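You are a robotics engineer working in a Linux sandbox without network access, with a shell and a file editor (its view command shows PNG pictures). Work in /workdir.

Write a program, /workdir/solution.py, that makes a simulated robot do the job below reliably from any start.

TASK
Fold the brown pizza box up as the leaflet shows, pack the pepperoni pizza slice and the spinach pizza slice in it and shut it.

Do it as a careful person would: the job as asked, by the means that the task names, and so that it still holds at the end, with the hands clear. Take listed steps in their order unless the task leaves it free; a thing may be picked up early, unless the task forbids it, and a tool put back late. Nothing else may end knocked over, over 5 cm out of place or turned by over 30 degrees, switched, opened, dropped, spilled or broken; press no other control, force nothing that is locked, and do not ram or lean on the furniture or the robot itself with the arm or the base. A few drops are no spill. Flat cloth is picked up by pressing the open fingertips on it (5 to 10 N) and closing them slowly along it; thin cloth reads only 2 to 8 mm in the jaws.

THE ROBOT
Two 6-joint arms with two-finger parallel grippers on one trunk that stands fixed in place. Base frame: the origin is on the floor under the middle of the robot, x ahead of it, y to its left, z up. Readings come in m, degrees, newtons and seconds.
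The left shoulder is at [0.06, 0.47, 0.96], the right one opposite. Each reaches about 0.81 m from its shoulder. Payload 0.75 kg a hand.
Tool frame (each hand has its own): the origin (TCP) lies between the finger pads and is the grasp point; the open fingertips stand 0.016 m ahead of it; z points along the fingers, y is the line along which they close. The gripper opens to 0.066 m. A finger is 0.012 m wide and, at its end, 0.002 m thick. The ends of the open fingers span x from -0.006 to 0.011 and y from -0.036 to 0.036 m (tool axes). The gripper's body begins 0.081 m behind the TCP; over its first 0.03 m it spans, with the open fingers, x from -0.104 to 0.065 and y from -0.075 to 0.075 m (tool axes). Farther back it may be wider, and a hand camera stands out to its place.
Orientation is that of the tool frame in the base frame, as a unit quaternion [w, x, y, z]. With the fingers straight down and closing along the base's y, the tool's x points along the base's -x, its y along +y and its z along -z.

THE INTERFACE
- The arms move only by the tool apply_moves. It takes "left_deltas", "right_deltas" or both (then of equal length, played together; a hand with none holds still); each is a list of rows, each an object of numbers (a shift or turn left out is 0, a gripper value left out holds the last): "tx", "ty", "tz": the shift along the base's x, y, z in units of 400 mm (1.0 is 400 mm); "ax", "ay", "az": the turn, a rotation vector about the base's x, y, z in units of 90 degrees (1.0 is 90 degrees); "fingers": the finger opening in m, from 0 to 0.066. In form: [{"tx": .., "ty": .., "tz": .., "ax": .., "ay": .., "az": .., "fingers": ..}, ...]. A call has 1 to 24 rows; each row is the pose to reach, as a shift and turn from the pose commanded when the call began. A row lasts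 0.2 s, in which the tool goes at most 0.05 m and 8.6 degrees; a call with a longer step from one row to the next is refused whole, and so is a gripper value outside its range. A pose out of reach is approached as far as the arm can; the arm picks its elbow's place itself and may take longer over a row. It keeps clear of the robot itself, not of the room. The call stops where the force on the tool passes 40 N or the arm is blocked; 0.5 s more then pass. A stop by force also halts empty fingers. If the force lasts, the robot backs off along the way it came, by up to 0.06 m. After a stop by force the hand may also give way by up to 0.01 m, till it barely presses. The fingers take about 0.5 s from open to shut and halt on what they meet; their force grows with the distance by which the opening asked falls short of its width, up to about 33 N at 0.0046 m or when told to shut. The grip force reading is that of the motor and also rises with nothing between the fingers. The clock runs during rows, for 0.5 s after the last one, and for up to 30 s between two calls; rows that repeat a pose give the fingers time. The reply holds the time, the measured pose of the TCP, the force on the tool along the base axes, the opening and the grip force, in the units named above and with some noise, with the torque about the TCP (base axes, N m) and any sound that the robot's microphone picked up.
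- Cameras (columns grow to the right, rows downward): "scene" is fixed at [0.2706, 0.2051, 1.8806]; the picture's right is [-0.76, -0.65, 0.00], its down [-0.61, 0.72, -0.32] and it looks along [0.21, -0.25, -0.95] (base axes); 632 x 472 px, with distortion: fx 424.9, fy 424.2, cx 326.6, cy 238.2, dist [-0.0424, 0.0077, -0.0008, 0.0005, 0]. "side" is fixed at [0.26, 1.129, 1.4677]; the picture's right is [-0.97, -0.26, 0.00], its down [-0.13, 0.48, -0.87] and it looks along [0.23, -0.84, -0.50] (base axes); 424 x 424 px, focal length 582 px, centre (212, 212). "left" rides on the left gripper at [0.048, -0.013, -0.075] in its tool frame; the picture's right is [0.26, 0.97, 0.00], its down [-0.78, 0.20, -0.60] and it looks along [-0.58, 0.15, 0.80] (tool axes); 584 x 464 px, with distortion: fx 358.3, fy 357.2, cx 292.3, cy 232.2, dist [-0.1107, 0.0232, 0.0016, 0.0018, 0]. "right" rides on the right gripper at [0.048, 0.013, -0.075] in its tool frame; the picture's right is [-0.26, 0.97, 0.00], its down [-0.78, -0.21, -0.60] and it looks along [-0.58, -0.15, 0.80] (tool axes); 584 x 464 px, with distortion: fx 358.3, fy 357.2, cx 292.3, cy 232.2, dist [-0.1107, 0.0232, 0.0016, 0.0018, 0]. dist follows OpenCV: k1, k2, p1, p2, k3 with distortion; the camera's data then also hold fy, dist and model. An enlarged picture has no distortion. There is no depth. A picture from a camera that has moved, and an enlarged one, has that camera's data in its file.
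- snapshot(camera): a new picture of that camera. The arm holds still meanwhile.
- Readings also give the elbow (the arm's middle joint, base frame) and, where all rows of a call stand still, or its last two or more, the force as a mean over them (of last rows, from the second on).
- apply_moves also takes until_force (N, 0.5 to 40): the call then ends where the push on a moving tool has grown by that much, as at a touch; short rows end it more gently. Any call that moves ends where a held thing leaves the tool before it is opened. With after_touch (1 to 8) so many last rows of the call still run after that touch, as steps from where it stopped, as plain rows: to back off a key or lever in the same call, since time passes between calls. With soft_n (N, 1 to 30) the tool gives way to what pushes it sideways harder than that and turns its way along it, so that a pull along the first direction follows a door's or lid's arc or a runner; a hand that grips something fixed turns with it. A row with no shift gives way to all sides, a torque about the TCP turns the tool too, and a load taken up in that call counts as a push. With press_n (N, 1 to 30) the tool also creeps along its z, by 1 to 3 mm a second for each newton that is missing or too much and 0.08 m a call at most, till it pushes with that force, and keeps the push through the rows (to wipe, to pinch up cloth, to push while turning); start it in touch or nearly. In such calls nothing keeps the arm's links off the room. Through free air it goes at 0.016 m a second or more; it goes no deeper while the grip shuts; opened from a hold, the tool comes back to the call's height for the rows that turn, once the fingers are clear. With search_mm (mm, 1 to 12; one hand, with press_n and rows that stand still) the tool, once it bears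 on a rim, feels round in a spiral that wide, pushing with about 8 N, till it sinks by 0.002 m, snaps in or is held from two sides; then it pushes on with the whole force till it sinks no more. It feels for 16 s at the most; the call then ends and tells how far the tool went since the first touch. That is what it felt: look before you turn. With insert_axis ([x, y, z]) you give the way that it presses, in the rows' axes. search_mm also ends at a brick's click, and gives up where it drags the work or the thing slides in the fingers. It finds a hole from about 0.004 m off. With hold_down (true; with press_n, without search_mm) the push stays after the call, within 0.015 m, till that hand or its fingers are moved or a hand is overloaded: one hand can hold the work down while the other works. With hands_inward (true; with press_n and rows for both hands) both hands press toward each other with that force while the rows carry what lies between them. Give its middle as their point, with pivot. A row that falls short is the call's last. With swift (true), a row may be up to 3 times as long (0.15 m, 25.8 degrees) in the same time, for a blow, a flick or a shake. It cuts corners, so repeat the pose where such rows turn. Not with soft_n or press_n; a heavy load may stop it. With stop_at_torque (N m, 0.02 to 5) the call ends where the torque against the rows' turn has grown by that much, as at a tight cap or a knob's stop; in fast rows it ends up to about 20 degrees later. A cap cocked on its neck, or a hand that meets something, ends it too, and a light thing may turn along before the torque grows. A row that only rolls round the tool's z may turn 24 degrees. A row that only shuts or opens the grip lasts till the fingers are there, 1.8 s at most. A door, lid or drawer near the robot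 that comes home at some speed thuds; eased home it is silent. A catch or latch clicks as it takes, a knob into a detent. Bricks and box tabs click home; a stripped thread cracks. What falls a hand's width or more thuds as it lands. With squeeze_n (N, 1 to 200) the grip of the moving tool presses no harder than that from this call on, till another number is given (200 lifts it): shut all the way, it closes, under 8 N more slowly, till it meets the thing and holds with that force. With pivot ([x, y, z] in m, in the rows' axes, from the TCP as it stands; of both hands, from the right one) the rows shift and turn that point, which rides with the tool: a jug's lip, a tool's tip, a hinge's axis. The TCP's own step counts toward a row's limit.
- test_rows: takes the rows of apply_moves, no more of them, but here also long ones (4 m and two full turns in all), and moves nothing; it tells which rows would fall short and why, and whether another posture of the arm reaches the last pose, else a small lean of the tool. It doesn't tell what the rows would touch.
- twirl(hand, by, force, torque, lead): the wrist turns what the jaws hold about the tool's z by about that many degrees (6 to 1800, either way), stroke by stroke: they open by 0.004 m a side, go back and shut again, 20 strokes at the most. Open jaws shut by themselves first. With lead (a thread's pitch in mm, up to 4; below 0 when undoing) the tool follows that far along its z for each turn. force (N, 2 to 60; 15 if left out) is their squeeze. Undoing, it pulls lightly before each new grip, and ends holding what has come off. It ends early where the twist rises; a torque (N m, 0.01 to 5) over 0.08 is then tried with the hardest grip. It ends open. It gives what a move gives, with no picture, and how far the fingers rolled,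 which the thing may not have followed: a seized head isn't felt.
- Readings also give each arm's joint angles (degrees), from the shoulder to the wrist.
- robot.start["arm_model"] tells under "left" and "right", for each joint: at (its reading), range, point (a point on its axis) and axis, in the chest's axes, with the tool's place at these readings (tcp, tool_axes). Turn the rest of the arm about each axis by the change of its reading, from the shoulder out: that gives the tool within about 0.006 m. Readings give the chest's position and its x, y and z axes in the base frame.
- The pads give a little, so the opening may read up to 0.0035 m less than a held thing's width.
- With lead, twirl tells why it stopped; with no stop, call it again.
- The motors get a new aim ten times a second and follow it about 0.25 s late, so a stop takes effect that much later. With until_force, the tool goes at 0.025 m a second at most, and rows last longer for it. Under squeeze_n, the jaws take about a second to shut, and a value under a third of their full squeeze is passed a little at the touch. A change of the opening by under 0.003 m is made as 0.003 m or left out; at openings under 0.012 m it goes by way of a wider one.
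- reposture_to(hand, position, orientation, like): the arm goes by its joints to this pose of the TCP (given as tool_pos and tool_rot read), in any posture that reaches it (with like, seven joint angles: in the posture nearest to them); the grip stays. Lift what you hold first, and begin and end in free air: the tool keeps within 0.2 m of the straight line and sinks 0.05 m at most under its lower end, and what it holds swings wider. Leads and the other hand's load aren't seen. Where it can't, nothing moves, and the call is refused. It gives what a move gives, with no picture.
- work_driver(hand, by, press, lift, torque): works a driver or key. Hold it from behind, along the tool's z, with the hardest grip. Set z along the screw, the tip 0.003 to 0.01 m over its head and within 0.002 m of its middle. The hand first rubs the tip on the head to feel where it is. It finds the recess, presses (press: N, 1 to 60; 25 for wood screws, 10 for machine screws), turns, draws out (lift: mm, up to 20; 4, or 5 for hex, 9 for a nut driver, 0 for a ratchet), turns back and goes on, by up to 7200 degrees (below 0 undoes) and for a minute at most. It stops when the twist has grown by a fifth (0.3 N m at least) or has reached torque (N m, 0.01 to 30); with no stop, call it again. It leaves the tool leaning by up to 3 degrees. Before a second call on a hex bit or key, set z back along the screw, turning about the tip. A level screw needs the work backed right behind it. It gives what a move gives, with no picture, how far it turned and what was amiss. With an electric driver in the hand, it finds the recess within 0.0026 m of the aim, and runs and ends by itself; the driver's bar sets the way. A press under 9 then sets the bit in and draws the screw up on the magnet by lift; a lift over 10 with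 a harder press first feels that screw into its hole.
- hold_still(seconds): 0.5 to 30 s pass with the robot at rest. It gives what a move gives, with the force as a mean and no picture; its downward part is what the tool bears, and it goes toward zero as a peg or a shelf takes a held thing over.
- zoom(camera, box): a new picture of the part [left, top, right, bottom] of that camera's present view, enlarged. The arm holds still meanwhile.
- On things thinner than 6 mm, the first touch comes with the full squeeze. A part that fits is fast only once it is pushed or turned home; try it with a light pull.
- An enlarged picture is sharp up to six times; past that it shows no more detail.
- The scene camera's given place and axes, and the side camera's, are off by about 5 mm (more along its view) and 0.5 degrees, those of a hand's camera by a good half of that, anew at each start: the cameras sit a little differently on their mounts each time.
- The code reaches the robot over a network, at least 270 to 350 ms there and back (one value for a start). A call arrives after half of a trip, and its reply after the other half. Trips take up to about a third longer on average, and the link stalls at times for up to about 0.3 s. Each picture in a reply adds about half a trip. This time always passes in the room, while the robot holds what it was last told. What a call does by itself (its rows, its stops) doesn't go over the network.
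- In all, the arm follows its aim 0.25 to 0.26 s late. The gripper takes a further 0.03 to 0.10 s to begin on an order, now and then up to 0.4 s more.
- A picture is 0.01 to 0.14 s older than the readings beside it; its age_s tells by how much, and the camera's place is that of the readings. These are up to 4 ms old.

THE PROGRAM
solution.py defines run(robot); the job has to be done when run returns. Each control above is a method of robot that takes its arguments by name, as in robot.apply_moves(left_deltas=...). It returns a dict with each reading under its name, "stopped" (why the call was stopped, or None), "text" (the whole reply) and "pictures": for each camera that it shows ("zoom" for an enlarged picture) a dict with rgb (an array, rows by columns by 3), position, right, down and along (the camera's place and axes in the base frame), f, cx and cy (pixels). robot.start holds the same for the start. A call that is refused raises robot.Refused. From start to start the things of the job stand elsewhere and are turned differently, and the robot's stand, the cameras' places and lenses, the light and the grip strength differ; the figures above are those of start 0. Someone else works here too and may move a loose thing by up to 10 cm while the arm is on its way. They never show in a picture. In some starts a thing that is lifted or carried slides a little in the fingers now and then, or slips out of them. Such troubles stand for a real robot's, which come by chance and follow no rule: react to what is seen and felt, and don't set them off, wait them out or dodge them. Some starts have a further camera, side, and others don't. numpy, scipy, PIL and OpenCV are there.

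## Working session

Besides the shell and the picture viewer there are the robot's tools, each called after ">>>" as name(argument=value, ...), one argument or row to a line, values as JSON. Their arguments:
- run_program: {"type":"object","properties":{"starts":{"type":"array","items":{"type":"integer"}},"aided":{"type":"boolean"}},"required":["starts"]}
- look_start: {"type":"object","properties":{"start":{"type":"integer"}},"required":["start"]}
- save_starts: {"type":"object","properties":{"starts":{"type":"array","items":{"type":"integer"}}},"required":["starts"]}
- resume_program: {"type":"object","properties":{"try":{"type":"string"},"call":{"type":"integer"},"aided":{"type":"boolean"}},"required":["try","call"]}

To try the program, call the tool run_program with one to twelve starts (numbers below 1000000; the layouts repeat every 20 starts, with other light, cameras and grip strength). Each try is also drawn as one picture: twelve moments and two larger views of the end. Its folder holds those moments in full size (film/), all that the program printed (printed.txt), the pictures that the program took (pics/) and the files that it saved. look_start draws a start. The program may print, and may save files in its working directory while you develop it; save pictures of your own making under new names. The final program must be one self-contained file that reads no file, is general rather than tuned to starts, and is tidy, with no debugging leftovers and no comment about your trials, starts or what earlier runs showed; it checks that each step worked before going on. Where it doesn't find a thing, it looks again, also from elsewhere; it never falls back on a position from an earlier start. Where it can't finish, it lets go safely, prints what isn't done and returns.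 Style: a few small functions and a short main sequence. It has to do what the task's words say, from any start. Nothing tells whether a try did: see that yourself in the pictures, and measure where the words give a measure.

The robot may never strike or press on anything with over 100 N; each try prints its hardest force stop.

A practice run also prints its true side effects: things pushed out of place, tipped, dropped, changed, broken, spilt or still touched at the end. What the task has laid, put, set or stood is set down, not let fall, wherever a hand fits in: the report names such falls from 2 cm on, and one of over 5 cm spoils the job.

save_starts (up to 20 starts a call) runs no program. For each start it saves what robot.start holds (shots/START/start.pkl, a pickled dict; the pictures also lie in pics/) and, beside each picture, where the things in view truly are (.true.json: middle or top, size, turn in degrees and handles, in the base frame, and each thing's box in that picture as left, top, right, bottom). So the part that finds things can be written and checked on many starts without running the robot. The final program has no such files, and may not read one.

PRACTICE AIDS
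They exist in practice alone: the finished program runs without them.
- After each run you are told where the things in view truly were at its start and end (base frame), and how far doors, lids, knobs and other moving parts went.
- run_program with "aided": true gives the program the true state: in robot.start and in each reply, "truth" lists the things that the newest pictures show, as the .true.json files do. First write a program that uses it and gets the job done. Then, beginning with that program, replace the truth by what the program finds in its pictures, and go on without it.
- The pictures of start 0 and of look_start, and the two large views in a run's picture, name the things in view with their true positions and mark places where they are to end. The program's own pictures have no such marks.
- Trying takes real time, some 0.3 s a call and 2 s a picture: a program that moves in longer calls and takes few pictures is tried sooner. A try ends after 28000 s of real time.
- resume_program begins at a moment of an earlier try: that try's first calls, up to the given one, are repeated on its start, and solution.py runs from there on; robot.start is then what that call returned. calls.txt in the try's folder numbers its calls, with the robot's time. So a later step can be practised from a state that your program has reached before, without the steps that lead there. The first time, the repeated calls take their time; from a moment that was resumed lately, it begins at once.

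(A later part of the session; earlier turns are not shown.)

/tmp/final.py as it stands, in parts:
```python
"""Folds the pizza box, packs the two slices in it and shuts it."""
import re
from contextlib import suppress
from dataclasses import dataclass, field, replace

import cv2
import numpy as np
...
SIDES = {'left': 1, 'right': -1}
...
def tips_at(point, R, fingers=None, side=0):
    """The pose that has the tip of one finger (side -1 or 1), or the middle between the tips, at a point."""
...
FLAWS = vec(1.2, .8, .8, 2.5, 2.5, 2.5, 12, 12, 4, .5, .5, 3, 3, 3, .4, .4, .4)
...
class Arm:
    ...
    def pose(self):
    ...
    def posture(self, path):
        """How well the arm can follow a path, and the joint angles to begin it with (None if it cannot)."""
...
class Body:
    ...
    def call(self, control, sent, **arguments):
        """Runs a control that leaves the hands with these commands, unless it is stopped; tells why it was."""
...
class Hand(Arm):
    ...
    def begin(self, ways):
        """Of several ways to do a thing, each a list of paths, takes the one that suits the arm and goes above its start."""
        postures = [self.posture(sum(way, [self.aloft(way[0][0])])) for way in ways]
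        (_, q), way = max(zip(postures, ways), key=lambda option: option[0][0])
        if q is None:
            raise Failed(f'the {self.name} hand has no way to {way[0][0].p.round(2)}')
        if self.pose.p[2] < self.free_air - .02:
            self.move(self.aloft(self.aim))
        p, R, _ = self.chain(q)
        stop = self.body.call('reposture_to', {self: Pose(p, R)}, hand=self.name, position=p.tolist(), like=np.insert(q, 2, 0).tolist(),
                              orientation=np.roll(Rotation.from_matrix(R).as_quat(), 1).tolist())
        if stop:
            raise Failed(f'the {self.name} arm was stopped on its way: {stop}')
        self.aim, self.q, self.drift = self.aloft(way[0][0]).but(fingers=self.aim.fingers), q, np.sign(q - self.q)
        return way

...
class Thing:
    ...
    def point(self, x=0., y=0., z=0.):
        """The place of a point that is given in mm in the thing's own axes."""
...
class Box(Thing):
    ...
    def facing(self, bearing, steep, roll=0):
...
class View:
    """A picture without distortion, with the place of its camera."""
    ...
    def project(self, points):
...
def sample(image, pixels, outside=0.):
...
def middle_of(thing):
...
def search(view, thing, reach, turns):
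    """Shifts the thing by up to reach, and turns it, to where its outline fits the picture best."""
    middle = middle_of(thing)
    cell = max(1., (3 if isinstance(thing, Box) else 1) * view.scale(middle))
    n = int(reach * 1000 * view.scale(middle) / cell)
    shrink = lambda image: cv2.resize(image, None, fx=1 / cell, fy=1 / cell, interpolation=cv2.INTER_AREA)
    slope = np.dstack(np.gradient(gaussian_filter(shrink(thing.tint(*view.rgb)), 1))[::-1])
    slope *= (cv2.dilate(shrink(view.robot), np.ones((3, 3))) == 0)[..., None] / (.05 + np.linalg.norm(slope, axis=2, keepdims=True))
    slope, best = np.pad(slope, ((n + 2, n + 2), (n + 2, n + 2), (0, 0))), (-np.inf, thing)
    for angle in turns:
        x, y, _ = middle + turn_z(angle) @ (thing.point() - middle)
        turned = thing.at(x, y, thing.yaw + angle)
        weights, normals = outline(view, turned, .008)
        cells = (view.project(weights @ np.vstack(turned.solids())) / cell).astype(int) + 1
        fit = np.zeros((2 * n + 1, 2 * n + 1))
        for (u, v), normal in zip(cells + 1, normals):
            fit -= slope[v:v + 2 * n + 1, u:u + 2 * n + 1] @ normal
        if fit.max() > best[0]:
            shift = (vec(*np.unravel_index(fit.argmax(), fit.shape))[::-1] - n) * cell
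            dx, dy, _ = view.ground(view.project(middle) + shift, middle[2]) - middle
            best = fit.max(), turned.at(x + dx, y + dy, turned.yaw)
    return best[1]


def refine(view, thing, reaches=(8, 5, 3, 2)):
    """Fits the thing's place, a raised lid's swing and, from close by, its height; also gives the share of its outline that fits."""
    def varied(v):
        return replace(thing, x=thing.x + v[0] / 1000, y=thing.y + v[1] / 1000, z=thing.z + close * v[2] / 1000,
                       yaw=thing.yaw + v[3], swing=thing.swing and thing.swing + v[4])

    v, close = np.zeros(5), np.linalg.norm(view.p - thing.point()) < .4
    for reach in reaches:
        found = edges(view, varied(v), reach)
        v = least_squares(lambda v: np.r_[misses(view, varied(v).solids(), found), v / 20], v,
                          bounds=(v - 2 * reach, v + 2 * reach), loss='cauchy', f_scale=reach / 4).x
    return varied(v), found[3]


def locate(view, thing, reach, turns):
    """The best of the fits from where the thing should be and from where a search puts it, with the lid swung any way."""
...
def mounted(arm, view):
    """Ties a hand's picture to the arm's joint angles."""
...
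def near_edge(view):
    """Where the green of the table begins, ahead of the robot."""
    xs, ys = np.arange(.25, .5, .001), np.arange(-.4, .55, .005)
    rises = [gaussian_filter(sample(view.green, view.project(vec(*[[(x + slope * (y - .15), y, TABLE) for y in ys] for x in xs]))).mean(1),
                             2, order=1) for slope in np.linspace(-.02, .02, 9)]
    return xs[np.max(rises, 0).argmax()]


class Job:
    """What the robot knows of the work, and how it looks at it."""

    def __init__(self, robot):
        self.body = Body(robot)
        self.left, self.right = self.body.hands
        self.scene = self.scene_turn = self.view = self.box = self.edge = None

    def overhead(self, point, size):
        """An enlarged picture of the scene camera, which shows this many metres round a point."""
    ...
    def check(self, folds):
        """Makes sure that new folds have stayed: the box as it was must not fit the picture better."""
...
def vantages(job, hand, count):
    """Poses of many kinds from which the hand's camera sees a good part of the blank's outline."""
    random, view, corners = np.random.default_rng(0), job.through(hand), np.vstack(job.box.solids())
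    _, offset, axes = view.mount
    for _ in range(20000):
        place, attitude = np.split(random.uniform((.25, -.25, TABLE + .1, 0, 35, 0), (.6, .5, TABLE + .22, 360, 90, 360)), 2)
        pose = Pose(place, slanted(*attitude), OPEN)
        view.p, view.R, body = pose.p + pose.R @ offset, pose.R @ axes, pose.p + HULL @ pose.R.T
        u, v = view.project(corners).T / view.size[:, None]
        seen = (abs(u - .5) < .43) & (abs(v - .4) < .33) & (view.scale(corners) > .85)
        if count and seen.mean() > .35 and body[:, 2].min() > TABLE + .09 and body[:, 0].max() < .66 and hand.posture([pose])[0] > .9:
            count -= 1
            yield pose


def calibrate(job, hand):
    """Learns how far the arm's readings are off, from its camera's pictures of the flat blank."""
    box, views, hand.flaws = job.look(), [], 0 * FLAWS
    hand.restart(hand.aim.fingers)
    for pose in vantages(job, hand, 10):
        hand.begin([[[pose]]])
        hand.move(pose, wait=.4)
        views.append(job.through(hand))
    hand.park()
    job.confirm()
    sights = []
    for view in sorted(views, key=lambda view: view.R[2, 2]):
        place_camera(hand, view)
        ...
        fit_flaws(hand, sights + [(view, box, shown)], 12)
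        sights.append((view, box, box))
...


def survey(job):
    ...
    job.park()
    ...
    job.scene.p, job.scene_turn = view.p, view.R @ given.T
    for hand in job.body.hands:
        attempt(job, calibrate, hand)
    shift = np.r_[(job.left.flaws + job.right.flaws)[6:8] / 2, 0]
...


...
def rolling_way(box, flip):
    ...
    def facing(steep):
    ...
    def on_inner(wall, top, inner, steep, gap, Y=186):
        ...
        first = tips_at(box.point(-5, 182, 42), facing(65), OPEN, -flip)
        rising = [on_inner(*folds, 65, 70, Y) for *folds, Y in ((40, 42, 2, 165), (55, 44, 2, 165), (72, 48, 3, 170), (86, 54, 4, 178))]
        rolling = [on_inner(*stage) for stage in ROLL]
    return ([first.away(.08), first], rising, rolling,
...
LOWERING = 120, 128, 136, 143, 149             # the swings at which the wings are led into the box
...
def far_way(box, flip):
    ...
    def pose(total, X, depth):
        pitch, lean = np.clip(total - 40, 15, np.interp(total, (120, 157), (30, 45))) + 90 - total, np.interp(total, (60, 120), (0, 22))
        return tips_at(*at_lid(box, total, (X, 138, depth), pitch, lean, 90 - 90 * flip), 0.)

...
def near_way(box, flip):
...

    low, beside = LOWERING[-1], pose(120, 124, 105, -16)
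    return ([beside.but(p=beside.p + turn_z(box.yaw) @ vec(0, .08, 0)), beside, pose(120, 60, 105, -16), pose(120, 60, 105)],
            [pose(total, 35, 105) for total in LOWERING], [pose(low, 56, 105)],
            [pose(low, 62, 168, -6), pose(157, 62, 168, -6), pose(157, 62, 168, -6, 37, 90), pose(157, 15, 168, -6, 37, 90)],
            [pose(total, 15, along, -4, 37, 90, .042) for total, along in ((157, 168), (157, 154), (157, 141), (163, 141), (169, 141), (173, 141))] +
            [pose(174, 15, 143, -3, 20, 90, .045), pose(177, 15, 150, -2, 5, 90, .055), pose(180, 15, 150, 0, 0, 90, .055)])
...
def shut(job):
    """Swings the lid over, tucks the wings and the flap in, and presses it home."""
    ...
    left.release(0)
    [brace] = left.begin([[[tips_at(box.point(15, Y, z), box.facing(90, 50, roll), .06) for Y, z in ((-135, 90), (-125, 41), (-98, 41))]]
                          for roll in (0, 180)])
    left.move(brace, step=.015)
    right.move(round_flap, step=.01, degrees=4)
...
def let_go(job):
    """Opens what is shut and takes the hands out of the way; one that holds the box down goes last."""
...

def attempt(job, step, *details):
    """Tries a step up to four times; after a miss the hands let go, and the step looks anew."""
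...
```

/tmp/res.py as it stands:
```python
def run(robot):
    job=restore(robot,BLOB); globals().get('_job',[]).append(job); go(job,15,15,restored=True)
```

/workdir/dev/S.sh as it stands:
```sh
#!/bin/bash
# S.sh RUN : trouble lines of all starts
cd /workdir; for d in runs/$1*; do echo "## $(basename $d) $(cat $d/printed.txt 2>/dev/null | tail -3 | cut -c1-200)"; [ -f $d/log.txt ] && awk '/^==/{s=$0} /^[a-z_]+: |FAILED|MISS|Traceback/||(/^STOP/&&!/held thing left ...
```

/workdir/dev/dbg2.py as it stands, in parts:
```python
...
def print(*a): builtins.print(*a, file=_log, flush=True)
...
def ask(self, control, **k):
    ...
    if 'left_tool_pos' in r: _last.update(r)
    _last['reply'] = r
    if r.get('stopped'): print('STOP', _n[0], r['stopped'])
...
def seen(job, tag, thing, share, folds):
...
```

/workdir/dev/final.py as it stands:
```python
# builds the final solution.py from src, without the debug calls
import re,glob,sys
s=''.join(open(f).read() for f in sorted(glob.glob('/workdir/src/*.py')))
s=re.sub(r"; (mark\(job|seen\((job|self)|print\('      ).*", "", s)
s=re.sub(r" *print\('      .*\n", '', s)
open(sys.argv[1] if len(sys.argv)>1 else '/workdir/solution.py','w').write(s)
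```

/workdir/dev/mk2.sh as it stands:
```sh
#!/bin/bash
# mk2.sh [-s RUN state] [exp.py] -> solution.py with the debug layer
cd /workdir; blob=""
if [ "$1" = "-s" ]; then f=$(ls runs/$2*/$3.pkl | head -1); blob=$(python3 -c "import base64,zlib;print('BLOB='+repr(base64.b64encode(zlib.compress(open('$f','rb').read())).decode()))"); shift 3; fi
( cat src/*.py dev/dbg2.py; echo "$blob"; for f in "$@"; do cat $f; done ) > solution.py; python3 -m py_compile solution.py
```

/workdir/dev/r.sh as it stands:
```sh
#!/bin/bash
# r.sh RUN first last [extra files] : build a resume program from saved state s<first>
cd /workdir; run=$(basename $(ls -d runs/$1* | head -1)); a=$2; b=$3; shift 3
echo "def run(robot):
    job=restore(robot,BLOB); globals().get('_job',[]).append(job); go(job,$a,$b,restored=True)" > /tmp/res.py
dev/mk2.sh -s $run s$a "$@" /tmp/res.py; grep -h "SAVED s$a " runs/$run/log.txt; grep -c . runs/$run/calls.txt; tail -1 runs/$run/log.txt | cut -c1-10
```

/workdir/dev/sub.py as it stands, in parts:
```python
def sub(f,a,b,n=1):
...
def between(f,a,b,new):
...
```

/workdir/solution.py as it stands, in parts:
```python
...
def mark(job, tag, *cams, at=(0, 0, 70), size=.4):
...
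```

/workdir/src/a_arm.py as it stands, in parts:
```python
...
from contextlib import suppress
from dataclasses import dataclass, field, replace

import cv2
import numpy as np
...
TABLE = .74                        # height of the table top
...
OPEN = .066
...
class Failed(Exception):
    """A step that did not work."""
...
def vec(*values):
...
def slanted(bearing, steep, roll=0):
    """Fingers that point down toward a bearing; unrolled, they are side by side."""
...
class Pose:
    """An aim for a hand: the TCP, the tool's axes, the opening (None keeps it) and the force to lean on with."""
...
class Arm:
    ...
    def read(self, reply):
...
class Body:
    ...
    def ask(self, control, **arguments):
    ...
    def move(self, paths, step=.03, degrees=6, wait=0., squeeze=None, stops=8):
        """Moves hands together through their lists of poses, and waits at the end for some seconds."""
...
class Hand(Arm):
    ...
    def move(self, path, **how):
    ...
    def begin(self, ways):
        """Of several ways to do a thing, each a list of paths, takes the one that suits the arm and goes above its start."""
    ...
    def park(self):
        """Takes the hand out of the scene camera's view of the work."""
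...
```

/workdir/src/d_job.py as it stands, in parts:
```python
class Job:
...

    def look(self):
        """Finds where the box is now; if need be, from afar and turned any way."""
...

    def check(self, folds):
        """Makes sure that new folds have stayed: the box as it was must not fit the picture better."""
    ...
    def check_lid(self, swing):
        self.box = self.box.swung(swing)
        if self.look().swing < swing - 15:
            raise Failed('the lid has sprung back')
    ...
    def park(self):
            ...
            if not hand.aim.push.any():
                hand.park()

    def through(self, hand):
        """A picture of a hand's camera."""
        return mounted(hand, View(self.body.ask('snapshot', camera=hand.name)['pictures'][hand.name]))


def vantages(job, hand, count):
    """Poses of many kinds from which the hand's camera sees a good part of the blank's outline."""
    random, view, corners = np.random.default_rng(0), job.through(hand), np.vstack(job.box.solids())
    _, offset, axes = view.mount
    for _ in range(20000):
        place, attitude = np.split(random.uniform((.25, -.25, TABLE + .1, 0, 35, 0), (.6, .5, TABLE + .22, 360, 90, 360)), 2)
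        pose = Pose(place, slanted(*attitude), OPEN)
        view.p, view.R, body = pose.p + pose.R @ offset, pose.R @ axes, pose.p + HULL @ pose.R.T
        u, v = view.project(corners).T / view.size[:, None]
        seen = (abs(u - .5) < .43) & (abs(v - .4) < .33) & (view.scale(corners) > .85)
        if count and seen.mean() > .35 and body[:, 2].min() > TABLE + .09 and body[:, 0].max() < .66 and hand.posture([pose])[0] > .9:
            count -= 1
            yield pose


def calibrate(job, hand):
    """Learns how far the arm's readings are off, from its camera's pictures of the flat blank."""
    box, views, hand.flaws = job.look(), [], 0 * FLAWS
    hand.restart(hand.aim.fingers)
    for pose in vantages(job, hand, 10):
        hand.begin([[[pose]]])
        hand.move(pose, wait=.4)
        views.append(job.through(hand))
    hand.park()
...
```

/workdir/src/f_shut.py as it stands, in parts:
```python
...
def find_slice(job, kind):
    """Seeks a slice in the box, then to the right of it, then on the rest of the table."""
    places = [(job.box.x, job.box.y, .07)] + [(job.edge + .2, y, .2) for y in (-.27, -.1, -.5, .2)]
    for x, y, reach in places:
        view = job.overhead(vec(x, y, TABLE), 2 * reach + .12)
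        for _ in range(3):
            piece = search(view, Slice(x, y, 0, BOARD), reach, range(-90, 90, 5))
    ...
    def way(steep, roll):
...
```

View /workdir/pics/m.png

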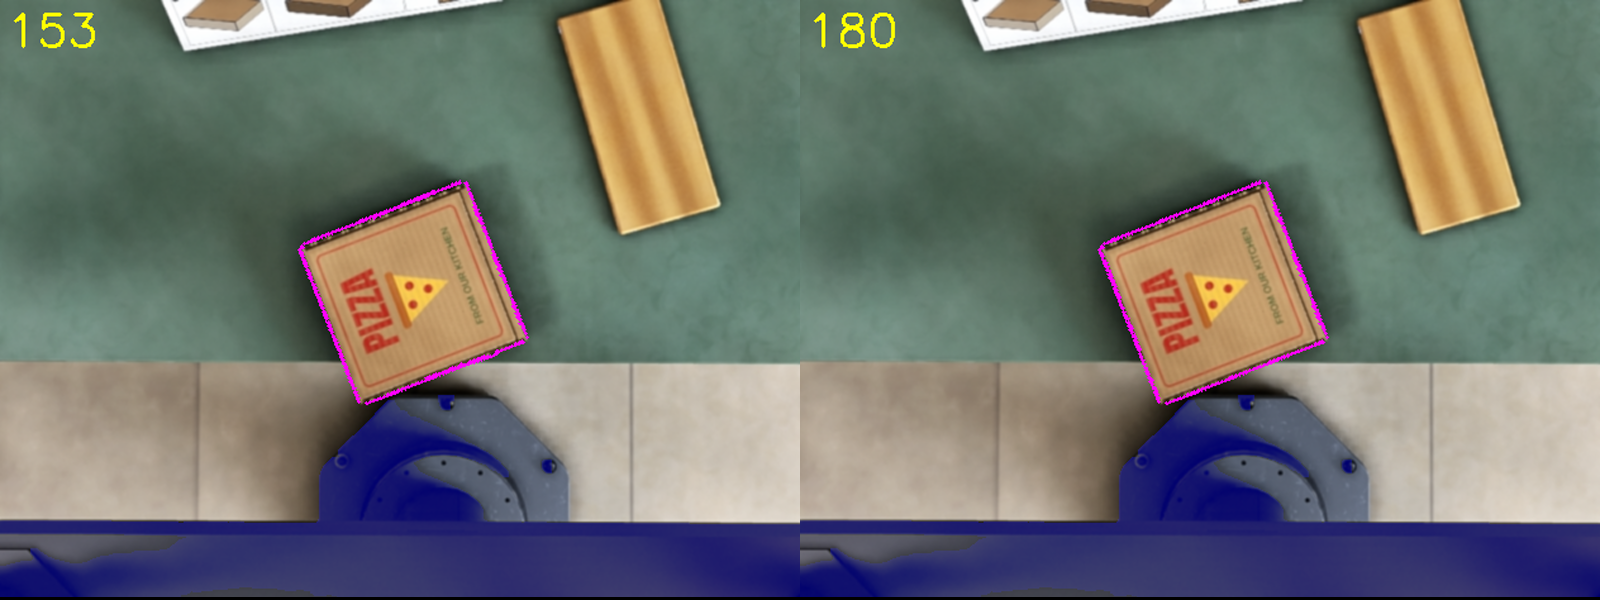

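```bash
cd /workdir && python3 - <<'E'
exec(open('dev/sub.py').read())
sub('d',"if self.look().swing < swing - 15:","if self.look().swing < .75 * swing:")
between('d','    def look(self):','    def check(self, folds):','''    def through(self, hand):
        """A picture of a hand's camera."""
        return mounted(hand, View(self.body.ask('snapshot', camera=hand.name)['pictures'][hand.name]))

    def from_above(self, hand, point):
        """A picture of a hand's camera, which is held high over a point to look straight down."""
        _, offset, axes = self.through(hand).mount
        attitudes = [slanted(bearing, 90) @ axes.T for bearing in range(0, 360, 45)]
        [above] = hand.begin([[[Pose(vec(*point[:2], TABLE + .45) - R @ offset, R, OPEN)]] for R in attitudes])
        hand.move(above, wait=.4)
        view = self.through(hand)
        hand.park()
        return view

    def look(self):
        """Finds where the box is now; if need be with a hand's camera, or from afar and turned any way."""
        self.park()
        middle, some, all_round = middle_of(self.box), range(-36, 37, 4), np.arange(-270, 90, 4) - self.box.yaw
        for size, reach, turns, enough in ((.66, .04, range(-8, 9, 4), .65), (.9, .15, some, .6),
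                                           (None, .12, some, .6), (1.2, .3, all_round, .45)):
            self.view = self.overhead(middle, size) if size else self.from_above(self.left, middle)
            box, share = locate(self.view, self.box, reach, turns); seen(self, 'look', box, share, ['swing'] if box.swing else [])
            if share > enough:
                self.box = box
                return box
        raise Failed('the box is not to be seen')

''')
sub('d','''                hand.park()

    def through(self, hand):
        """A picture of a hand's camera."""
        return mounted(hand, View(self.body.ask('snapshot', camera=hand.name)['pictures'][hand.name]))
''','''                hand.park()
''')
sub('f','''    """Seeks a slice in the box, then to the right of it, then on the rest of the table."""''','''    """Seeks a slice in the box, to the right of it and on the rest of the table; then once more, with a hand's camera."""''')
sub('f','''    for x, y, reach in places:
        view = job.overhead(vec(x, y, TABLE), 2 * reach + .12)
''','''    for hand, (x, y, reach) in product((None, job.right), places):
        view = job.from_above(hand, (x, y)) if hand else job.overhead(vec(x, y, TABLE), 2 * reach + .12)
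''')
sub('a','from dataclasses import dataclass, field, replace\n','from dataclasses import dataclass, field, replace\nfrom itertools import product\n')
E
cat > /tmp/x.py <<'E'
_job=[]
_oh=Job.overhead
def overhead(self,point,size):
    v=_oh(self,point,size)
    if sys._getframe(1).f_code.co_name in('look','find_slice'): v.rgb=v.rgb*0+100
    return v
import sys
Job.overhead=overhead
E
dev/r.sh 094_start62 13 14 /tmp/x.py
```

```text
SAVED s13 at call 434
554
[553] end:
```

>>> resume_program(
  try="094_start62",
  call=434,
  aided=true,
)

```text
start 62: the program crashed; ended at 881 s after 9 calls; force stops 0; side effects: none; picture: runs/095_start62/film.png
truly, at the start (base frame, m): brown pizza box middle [0.478, 0.195, 0.741], turned -177.0 degrees; pepperoni pizza slice middle [0.517, -0.273, 0.763], turned -104.0 degrees; brown pizza box inside top [0.478, 0.193, 0.743], turned -177.0 degrees; spinach pizza slice middle [0.647, -0.313, 0.763], turned -111.0 degrees; brown pizza box right side middle [0.363, 0.188, 0.741], turned to 0.0 degrees (shut 90.0, open 0.0); brown pizza box right back ear middle [0.37, 0.068, 0.741], turned to 0.0 degrees (shut 90.0, open 0.0); brown pizza box back wall middle [0.485, 0.075, 0.741], turned to -0.0 degrees (shut 90.0, open 0.0); brown pizza box right lid wing middle [0.387, -0.05, 0.741], turned to 0.0 degrees (shut 90.0, open 0.0); brown pizza box right front ear middle [0.356, 0.311, 0.741], turned to -0.0 degrees (shut 90.0, open 0.0); brown pizza box front wall middle [0.471, 0.316, 0.741], turned to -0.0 degrees (shut 90.0, open 0.0); brown pizza box wall top middle [0.47, 0.343, 0.741], turned to -0.0 degrees (shut 90.0, open 0.0); brown pizza box lid flap middle [0.499, -0.152, 0.741],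 turned to 0.0 degrees (shut 90.0, open 0.0); brown pizza box lid middle [0.492, -0.041, 0.741], turned to 0.0 degrees (shut 90.0, open 0.0); brown pizza box left side middle [0.594, 0.202, 0.741], turned to 0.0 degrees (shut 90.0, open 0.0); brown pizza box inner wall middle [0.468, 0.37, 0.741], turned to 0.0 degrees (shut 90.0, open 0.0); brown pizza box left back ear middle [0.601, 0.082, 0.741], turned to 0.0 degrees (shut 90.0, open 0.0)
truly, at the end (base frame, m): brown pizza box middle [0.405, 0.084, 0.741], turned -1.0 degrees; pepperoni pizza slice middle [0.517, -0.273, 0.763], turned -104.0 degrees; brown pizza box inside top [0.405, 0.086, 0.743], turned -1.0 degrees; spinach pizza slice middle [0.647, -0.313, 0.763], turned -111.0 degrees; brown pizza box lid flap middle [0.408, 0.309, 0.94], turned to 67.9 degrees (shut 90.0, open 0.0); brown pizza box left lid wing middle [0.312, 0.259, 0.859], turned to 64.3 degrees (shut 90.0, open 0.0); brown pizza box lid middle [0.408, 0.27, 0.847], turned to 19.3 degrees (shut 90.0, open 0.0)
truly, parts that move: brown pizza box right side turns from 90 (shut) to 0 (open) degrees: 0 at the start, 0 to 139.9 on the way, 89.2 at the end; brown pizza box right back ear turns from 90 (shut) to 0 (open) degrees: 0 at the start, -11.2 to 157.4 on the way, 90.7 at the end; brown pizza box back wall turns from 90 (shut) to 0 (open) degrees: -0 at the start, -0.9 to 87 on the way, 37.4 at the end; brown pizza box right lid wing turns from 90 (shut) to 0 (open) degrees: 0 at the start, -0.1 to 111.9 on the way, 64.3 at the end; brown pizza box right front ear turns from 90 (shut) to 0 (open) degrees: -0 at the start, -11.2 to 160.7 on the way, 89.6 at the end; brown pizza box front wall turns from 90 (shut) to 0 (open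) degrees: -0 at the start, -0.7 to 91.4 on the way, 89.4 at the end; brown pizza box wall top turns from 90 (shut) to 0 (open) degrees: -0 at the start, -0.1 to 97.9 on the way, 89.7 at the end; brown pizza box lid flap turns from 90 (shut) to 0 (open) degrees: 0 at the start, -9.2 to 118.2 on the way, 67.9 at the end
Traceback (most recent call last):
  File "solution.py", line 1393, in run
    job=restore(robot,BLOB); globals().get('_job',[]).append(job); go(job,13,14,restored=True)
                                                                   ~~^^^^^^^^^^^^^^^^^^^^^^^^^
  File "solution.py", line 1377, in go
    step(job, *details) if stop else attempt(job, step, *details)
                                     ~~~~~~~^^^^^^^^^^^^^^^^^^^^^
  File "solution.py", line 1271, in attempt
    return step(job, *details)
  File "solution.py", line 1156, in pack
    bring(job, .068, .005, -160)
    ~~~~~^^^^^^^^^^^^^^^^^^^^^^^
  File "solution.py", line 865, in bring
    box = job.look()
  File "solution.py", line 699, in look
    box, share = locate(self.view, self.box, reach, turns); seen(self, 'look', box, share, ['swing'] if box.swing else [])
                                                            ~~~~^^^^^^^^^^^^^^^^^^^^^^^^^^^^^^^^^^^^^^^^^^^^^^^^^^^^^^^^^^
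  File "solution.py", line 1369, in seen
    pic = dict(list(r['pictures'].values())[0]); pic['rgb'] = cv2.imencode('.png', np.ascontiguousarray(pic['rgb']))[1]
               ~~~~~~~~~~~~~~~~~~~~~~~~~~~~^^^
IndexError: list index out of range
```

```bash
cd /workdir && sed -i "s/^    _last\['reply'\] = r/    if control in ('zoom', 'snapshot'): _last['reply'] = r/" dev/dbg2.py && dev/r.sh 094_start62 13 14 /tmp/x.py
```

```text
SAVED s13 at call 434
554
[553] end:
```

>>> resume_program(
  try="094_start62",
  call=434,
  aided=true,
)

```text
start 62: the program ran to its end; ended at 1114 s after 123 calls; force stops 0; side effects: none; picture: runs/096_start62/film.png
truly, at the start (base frame, m): brown pizza box middle [0.478, 0.195, 0.741], turned -177.0 degrees; pepperoni pizza slice middle [0.517, -0.273, 0.763], turned -104.0 degrees; brown pizza box inside top [0.478, 0.193, 0.743], turned -177.0 degrees; spinach pizza slice middle [0.647, -0.313, 0.763], turned -111.0 degrees; brown pizza box right side middle [0.363, 0.188, 0.741], turned to 0.0 degrees (shut 90.0, open 0.0); brown pizza box right back ear middle [0.37, 0.068, 0.741], turned to 0.0 degrees (shut 90.0, open 0.0); brown pizza box back wall middle [0.485, 0.075, 0.741], turned to -0.0 degrees (shut 90.0, open 0.0); brown pizza box right lid wing middle [0.387, -0.05, 0.741], turned to 0.0 degrees (shut 90.0, open 0.0); brown pizza box right front ear middle [0.356, 0.311, 0.741], turned to -0.0 degrees (shut 90.0, open 0.0); brown pizza box front wall middle [0.471, 0.316, 0.741], turned to -0.0 degrees (shut 90.0, open 0.0); brown pizza box wall top middle [0.47, 0.343, 0.741], turned to -0.0 degrees (shut 90.0, open 0.0); brown pizza box lid flap middle [0.499, -0.152, 0.741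], turned to 0.0 degrees (shut 90.0, open 0.0); brown pizza box lid middle [0.492, -0.041, 0.741], turned to 0.0 degrees (shut 90.0, open 0.0); brown pizza box left side middle [0.594, 0.202, 0.741], turned to 0.0 degrees (shut 90.0, open 0.0); brown pizza box inner wall middle [0.468, 0.37, 0.741], turned to 0.0 degrees (shut 90.0, open 0.0); brown pizza box left back ear middle [0.601, 0.082, 0.741], turned to 0.0 degrees (shut 90.0, open 0.0)
truly, at the end (base frame, m): brown pizza box middle [0.422, 0.001, 0.741], turned 19.0 degrees; pepperoni pizza slice middle [0.415, 0.045, 0.754], turned -71.0 degrees; brown pizza box inside top [0.422, 0.003, 0.743], turned 19.0 degrees; spinach pizza slice middle [0.432, -0.023, 0.754], turned -71.0 degrees; brown pizza box lid flap middle [0.348, 0.215, 0.939], turned to 67.9 degrees (shut 90.0, open 0.0)
truly, parts that move: brown pizza box right side turns from 90 (shut) to 0 (open) degrees: 0 at the start, 0 to 89.2 on the way, 89.2 at the end; brown pizza box right back ear turns from 90 (shut) to 0 (open) degrees: 0 at the start, 0 to 90.7 on the way, 90.6 at the end; brown pizza box back wall turns from 90 (shut) to 0 (open) degrees: -0 at the start, -0 to 37.6 on the way, 37.6 at the end; brown pizza box right lid wing turns from 90 (shut) to 0 (open) degrees: 0 at the start, 0 to 64.3 on the way, 64.3 at the end; brown pizza box right front ear turns from 90 (shut) to 0 (open) degrees: -0 at the start, -0 to 90 on the way, 89.6 at the end; brown pizza box front wall turns from 90 (shut) to 0 (open) degrees: -0 at the start, -0 to 90.4 on the way, 89.4 at the end; brown pizza box wall top turns from 90 (shut) to 0 (open) degrees: -0 at the start, -0 to 89.7 on the way, 88.3 at the end; brown pizza box lid flap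 turns from 90 (shut) to 0 (open) degrees: 0 at the start, 0 to 67.9 on the way, 67.9 at the end
```

```bash
cd /workdir && grep -v "look (.* 0.00 \|None" runs/096_start62/log.txt | cut -c1-150; python3 dev/mont.py 096_start62 5 320 'pics/*left' 'pics/*right'
```

```text
SAVED s13 at call 0
== 13 pack pepperoni
TEXT 1 ["right joints allow a turn about the tool's z of: [50.0, -300.0]"]
TEXT 7 ["left joints allow a turn about the tool's z of: [30.0, -310.0]"]
[9]   look (0.405,0.086,-181) 0.84 d=[-0.4  2.3] 0.4 swing=56/57
[12]   confirm (0.405,0.086,-181) 0.97 d=[-0.4  2.3] 0.4 
[26]   look (0.422,0.004,-161) 0.87 d=[0.2 2.9] 0.0 swing=57/56
[41]   spinach (0.648,-0.308,-21) 0.93 d=[1.4 5.1] 0.4 
[41]   pepperoni (0.520,-0.270,-13) 0.93 d=[3.2 3.2] 0.5 
[44]   hand (0.519,-0.269,-13) 0.91 d=[2.3 4. ] 0.5 
      z -0.002
[49] put: bw=38 f=68 fw=89 iw=91 lbe=90 ls=89 lw=64 l=19 rbe=91 rs=89 rw=64 wt=88 ([0.422, 0.001], -161, 0) r[-2  1  0]F[1 3 3]w46
[60]   look (0.423,0.004,-161) 0.86 d=[0.9 3.2] 0.0 swing=56/56
[70]   pepperoni (0.417,0.047,20) 0.93 d=[2.3 2.3] 0.7 
SAVED s14 at call 70
== 14 pack spinach
[77]   look (0.423,0.004,-161) 0.84 d=[1.1 3.2] 0.1 swing=56/56
[87]   pepperoni (0.418,0.047,20) 0.93 d=[2.6 2.3] 0.7 
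[92]   spinach (0.648,-0.308,-20) 0.93 d=[1.3 5. ] 0.5 
[95]   hand (0.649,-0.308,-21) 0.93 d=[2.4 4.9] 0.5 
      z -0.0027
[100] put:  ([0.422, 0.001], -161, 0) r[ 0  1 -1]F[2 1 3]w46
[111]   look (0.423,0.004,-161) 0.85 d=[0.7 3.2] -0.1 swing=57/56
[121]   pepperoni (0.417,0.048,20) 0.93 d=[2.4 2.6] 0.5 
[121]   spinach (0.432,-0.020,19) 0.88 d=[-0.2  3.2] -0.0 
[122] end:  ([0.422, 0.001], -161, 0) 
/workdir/runs/096_start62 24
```

View /workdir/pics/m.png

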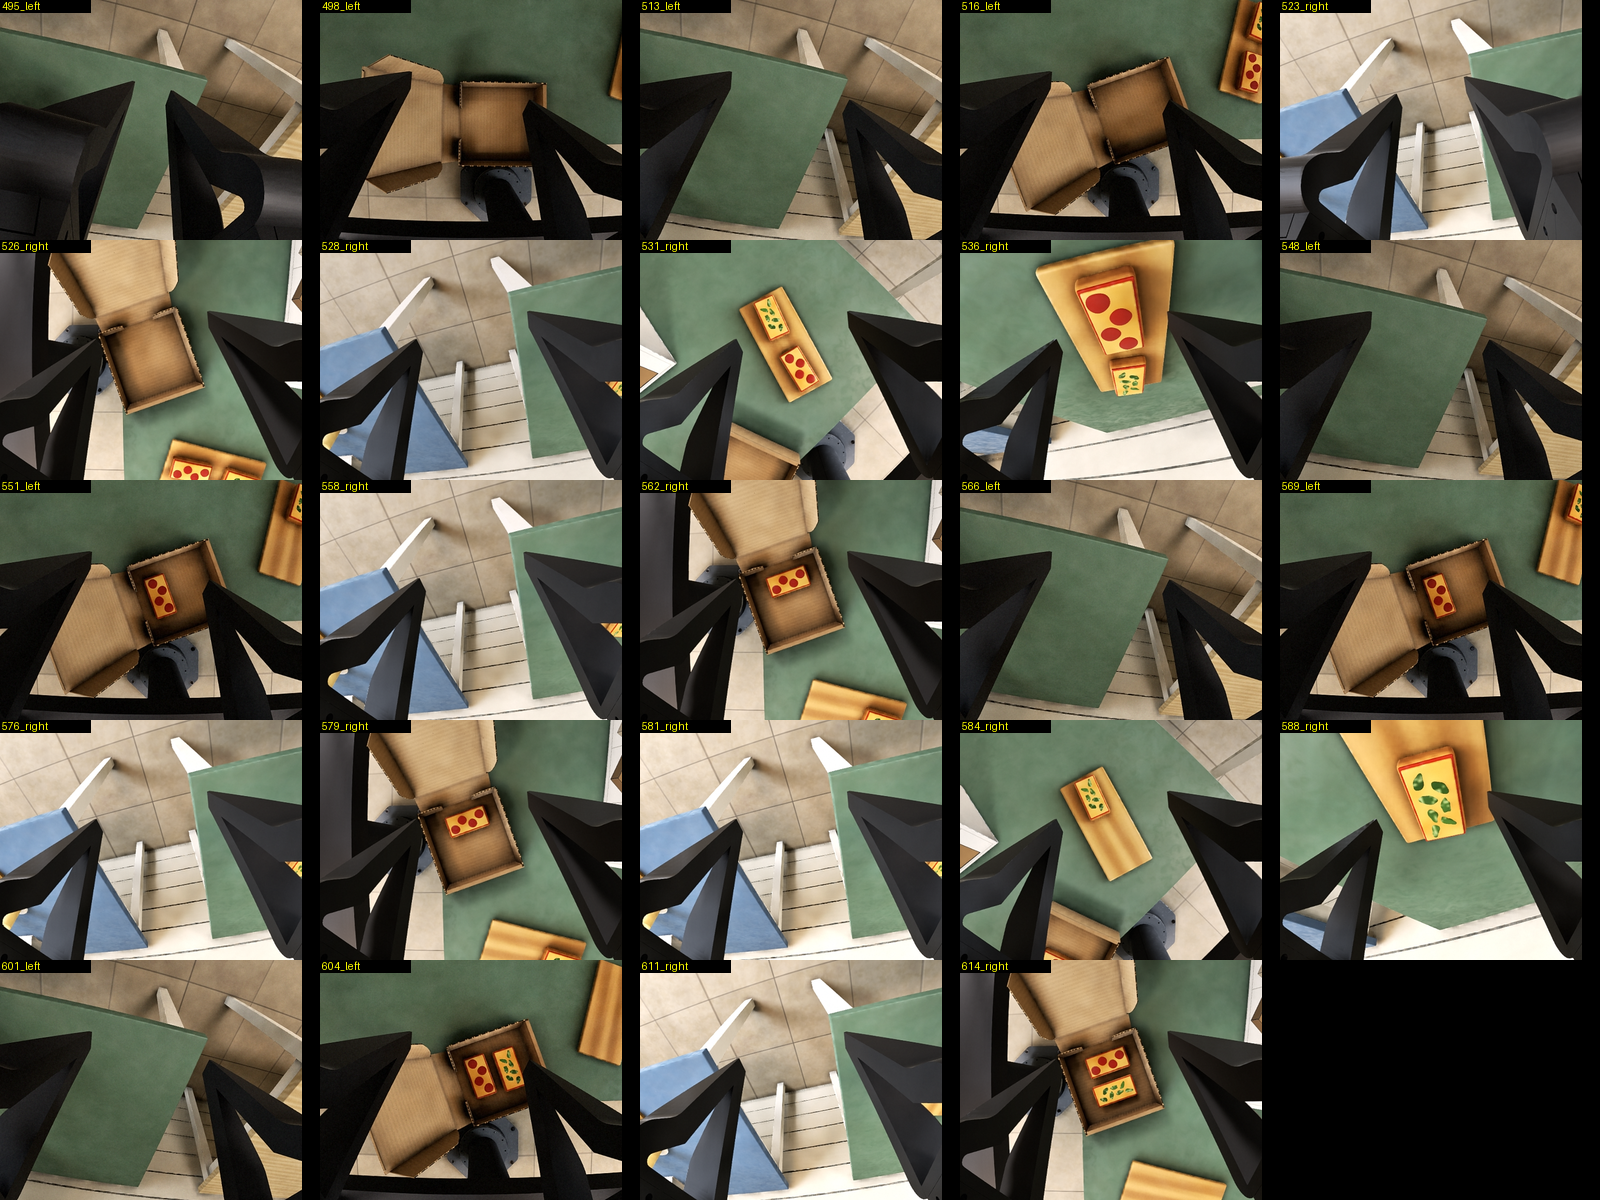

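```bash
cd /workdir && python3 dev/final.py /tmp/final.py && python3 - <<'E'
import ast,re,collections
s=open('/tmp/final.py').read(); t=ast.parse(s)
cnt=collections.Counter(re.findall(r'[A-Za-z_]\w*',s))
defs=set()
for n in ast.walk(t):
    if isinstance(n,(ast.FunctionDef,ast.ClassDef)): defs.add(n.name)
    if isinstance(n,ast.Name) and isinstance(n.ctx,ast.Store): defs.add(n.id)
    if isinstance(n,ast.Attribute) and isinstance(n.ctx,ast.Store): defs.add(n.attr)
    if isinstance(n,ast.alias): defs.add(n.asname or n.name)
print('once',[d for d in defs if cnt[d]<2])
for f in ast.walk(t):
    if isinstance(f,ast.FunctionDef):
        st={n.id for n in ast.walk(f) if isinstance(n,ast.Name) and isinstance(n.ctx,ast.Store)}|{a.arg for a in f.args.args}
        ld={n.id for n in ast.walk(f) if isinstance(n,ast.Name) and isinstance(n.ctx,ast.Load)}
        u=st-ld-{'_','self'}
        if u: print(f.name,u)
        if f.end_lineno-f.lineno>24: print('long',f.name,f.end_lineno-f.lineno)
L=s.splitlines(); print(len(L), sum(len(l)>120 for l in L), sum(len(l)>130 for l in L))
for i,l in enumerate(L):
    if len(l)>130: print(i+1,len(l),l.strip()[:60])
E
```

```text
once ['run']
long fold_side 26
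long crease_front 29
long roll_front 25
long pack 25
tint {'b'}
1292 41 10
342 136 stop = self.body.call('reposture_to', {self: Pose(p, R)}, ha
563 133 slope *= (cv2.dilate(shrink(view.robot), np.ones((3, 3))) ==
581 133 """Fits the thing's place, a raised lid's swing and, from cl
654 139 rises = [gaussian_filter(sample(view.green, view.project(vec
740 134 if count and seen.mean() > .35 and body[:, 2].min() > TABLE 
992 136 rising = [on_inner(*folds, 65, 70, Y) for *folds, Y in ((40,
1181 136 pitch, lean = np.clip(total - 40, 15, np.interp(total, (120,
1200 149 [pose(total, 15, along, -4, 37, 90, .042) for total, along i
1237 137 [brace] = left.begin([[[tips_at(box.point(15, Y, z), box.fac
1280 133 (crease_front,), (roll_front,), (lock_front,), (raise_back,)
```

```bash
cd /workdir && python3 - <<'E'
exec(open('dev/sub.py').read())
sub('a','''"""Folds the pizza box, packs the two slices in it and shuts it."""''','''"""Folds the pizza box, packs the two slices in it and shuts it.

A model of the blank's panels is fitted to the pictures, and every move is planned on that model. The arms' readings
are off by some degrees, so each arm first calibrates itself on the flat blank. Card springs back, so each crease is
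bent past its angle and held there. The sequence is at the end of the file.
"""''')
sub('a','''        stop = self.body.call('reposture_to', {self: Pose(p, R)}, hand=self.name, position=p.tolist(), like=np.insert(q, 2, 0).tolist(),
                              orientation=np.roll(Rotation.from_matrix(R).as_quat(), 1).tolist())
''','''        stop = self.body.call('reposture_to', {self: Pose(p, R)}, hand=self.name, like=np.insert(q, 2, 0).tolist(),
                              position=p.tolist(), orientation=np.roll(Rotation.from_matrix(R).as_quat(), 1).tolist())
''')
sub('c','''    middle = middle_of(thing)
    cell =''','''    def shrink(image):
        return cv2.resize(image, None, fx=1 / cell, fy=1 / cell, interpolation=cv2.INTER_AREA)

    middle = middle_of(thing)
    cell =''')
sub('c','''    shrink = lambda image: cv2.resize(image, None, fx=1 / cell, fy=1 / cell, interpolation=cv2.INTER_AREA)
''','')
sub('c','''    slope *= (cv2.dilate(shrink(view.robot), np.ones((3, 3))) == 0)[..., None] / (.05 + np.linalg.norm(slope, axis=2, keepdims=True))
''','''    slope[cv2.dilate(shrink(view.robot), np.ones((3, 3))) > 0] = 0
    slope /= .05 + np.linalg.norm(slope, axis=2, keepdims=True)
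''')
sub('c','''"""Fits the thing's place, a raised lid's swing and, from close by, its height; also gives the share of its outline that fits."""''','''"""Fits the thing's place, a raised lid's swing and, from close by, its height; also gives the share that fits."""''')
between('c','''    xs, ys = np.arange(.25, .5, .001)''','''    return xs[np.max''','''    xs, ys = np.arange(.25, .5, .001), np.arange(-.4, .55, .005)
    grids = [vec(*[[(x + slope * (y - .15), y, TABLE) for y in ys] for x in xs]) for slope in np.linspace(-.02, .02, 9)]
    rises = [gaussian_filter(sample(view.green, view.project(grid)).mean(1), 2, order=1) for grid in grids]
''')
sub('d','''        if count and seen.mean() > .35 and body[:, 2].min() > TABLE + .09 and body[:, 0].max() < .66 and hand.posture([pose])[0] > .9:
''','''        clear = body[:, 2].min() > TABLE + .09 and body[:, 0].max() < .66
        if count and seen.mean() > .35 and clear and hand.posture([pose])[0] > .9:
''')
sub('e','''        rising = [on_inner(*folds, 65, 70, Y) for *folds, Y in ((40, 42, 2, 165), (55, 44, 2, 165), (72, 48, 3, 170), (86, 54, 4, 178))]
''','''        rising = [on_inner(*folds, 65, 70, Y)
                  for *folds, Y in ((40, 42, 2, 165), (55, 44, 2, 165), (72, 48, 3, 170), (86, 54, 4, 178))]
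''')
sub('f','''        pitch, lean = np.clip(total - 40, 15, np.interp(total, (120, 157), (30, 45))) + 90 - total, np.interp(total, (60, 120), (0, 22))
''','''        pitch = np.clip(total - 40, 15, np.interp(total, (120, 157), (30, 45))) + 90 - total
        lean = np.interp(total, (60, 120), (0, 22))
''')
sub('f','''    low, beside = LOWERING[-1], pose(120, 124, 105, -16)
''','''    low, beside = LOWERING[-1], pose(120, 124, 105, -16)
    tucking = (157, 168), (157, 154), (157, 141), (163, 141), (169, 141), (173, 141)
''')
sub('f','''for total, along in ((157, 168), (157, 154), (157, 141), (163, 141), (169, 141), (173, 141))] +''','''for total, along in tucking] +''')
sub('f','''    [brace] = left.begin([[[tips_at(box.point(15, Y, z), box.facing(90, 50, roll), .06) for Y, z in ((-135, 90), (-125, 41), (-98, 41))]]
                          for roll in (0, 180)])
''','''    behind = [box.point(15, Y, z) for Y, z in ((-135, 90), (-125, 41), (-98, 41))]
    [brace] = left.begin([[[tips_at(point, box.facing(90, 50, roll), .06) for point in behind]] for roll in (0, 180)])
''')
between('g','def attempt(job, step, *details):',None,'''def words(step, *details):
    return ' '.join([step.__name__.replace('_', ' '), *details])


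def attempt(job, step, *details):
    """Tries a step up to four times; after a miss the hands let go, and the step looks anew."""
    for _ in range(4):
        try:
            return step(job, *details)
        except (Failed, ValueError) as failure:
            print(f'{words(step, *details)}: {failure}'); mark(job, 'MISS', 'scene')
            let_go(job)
    raise Failed('it does not work')


STEPS = [(survey,),
         (fold_side, 'right'), (fold_side, 'left'),
         *[(fold_ear, side, end) for side in SIDES for end in ('front', 'back')],
         (crease_front,), (roll_front,), (lock_front,),
         (raise_back,), (crease_wing, 'left'), (crease_wing, 'right'), (crease_flap,),
         (pack, 'pepperoni'), (pack, 'spinach'),
         (shut,)]


def run(robot):
    job = Job(robot)
    for done, step in enumerate(STEPS):
        try:
            attempt(job, *step)
        except Failed:
            print('Not done:', ', '.join(words(*step) for step in STEPS[done:]))
            return
    print('The box is folded, packed and shut.')
''')
sub('d',"attempt(job, calibrate, hand)","attempt(job, calibrate, hand.name)")
sub('d','''def calibrate(job, hand):
    """Learns how far the arm's readings are off, from its camera's pictures of the flat blank."""
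    box, views, hand.flaws = job.look(), [], 0 * FLAWS
''','''def calibrate(job, side):
    """Learns how far an arm's readings are off, from its camera's pictures of the flat blank."""
    hand = getattr(job, side)
    box, views, hand.flaws = job.look(), [], 0 * FLAWS
''')
sub('d','''    for hand in job.body.hands:
        attempt(job, calibrate, hand.name)''','''    for side in SIDES:
        attempt(job, calibrate, side)''')
sub('d','''class Job:
    """What the robot knows''','''# ---------------------------------------------------------------- keeping track of the work

class Job:
    """What the robot knows''')
E
sed -i 's/\/^\[a-z_\]+: |/\/^[a-z_ ]+: |/' dev/S.sh; grep -o '/^\[a-z[^|]*|' dev/S.sh; python3 dev/final.py && python3 -m py_compile solution.py && grep -n "mark\|seen(\|print" solution.py; awk 'length>130' solution.py | wc -l
```

```text
/^[a-z_ ]+: |
1291:            print(f'{words(step, *details)}: {failure}')
1311:            print('Not done:', ', '.join(words(*step) for step in STEPS[done:]))
1313:    print('The box is folded, packed and shut.')
0
```

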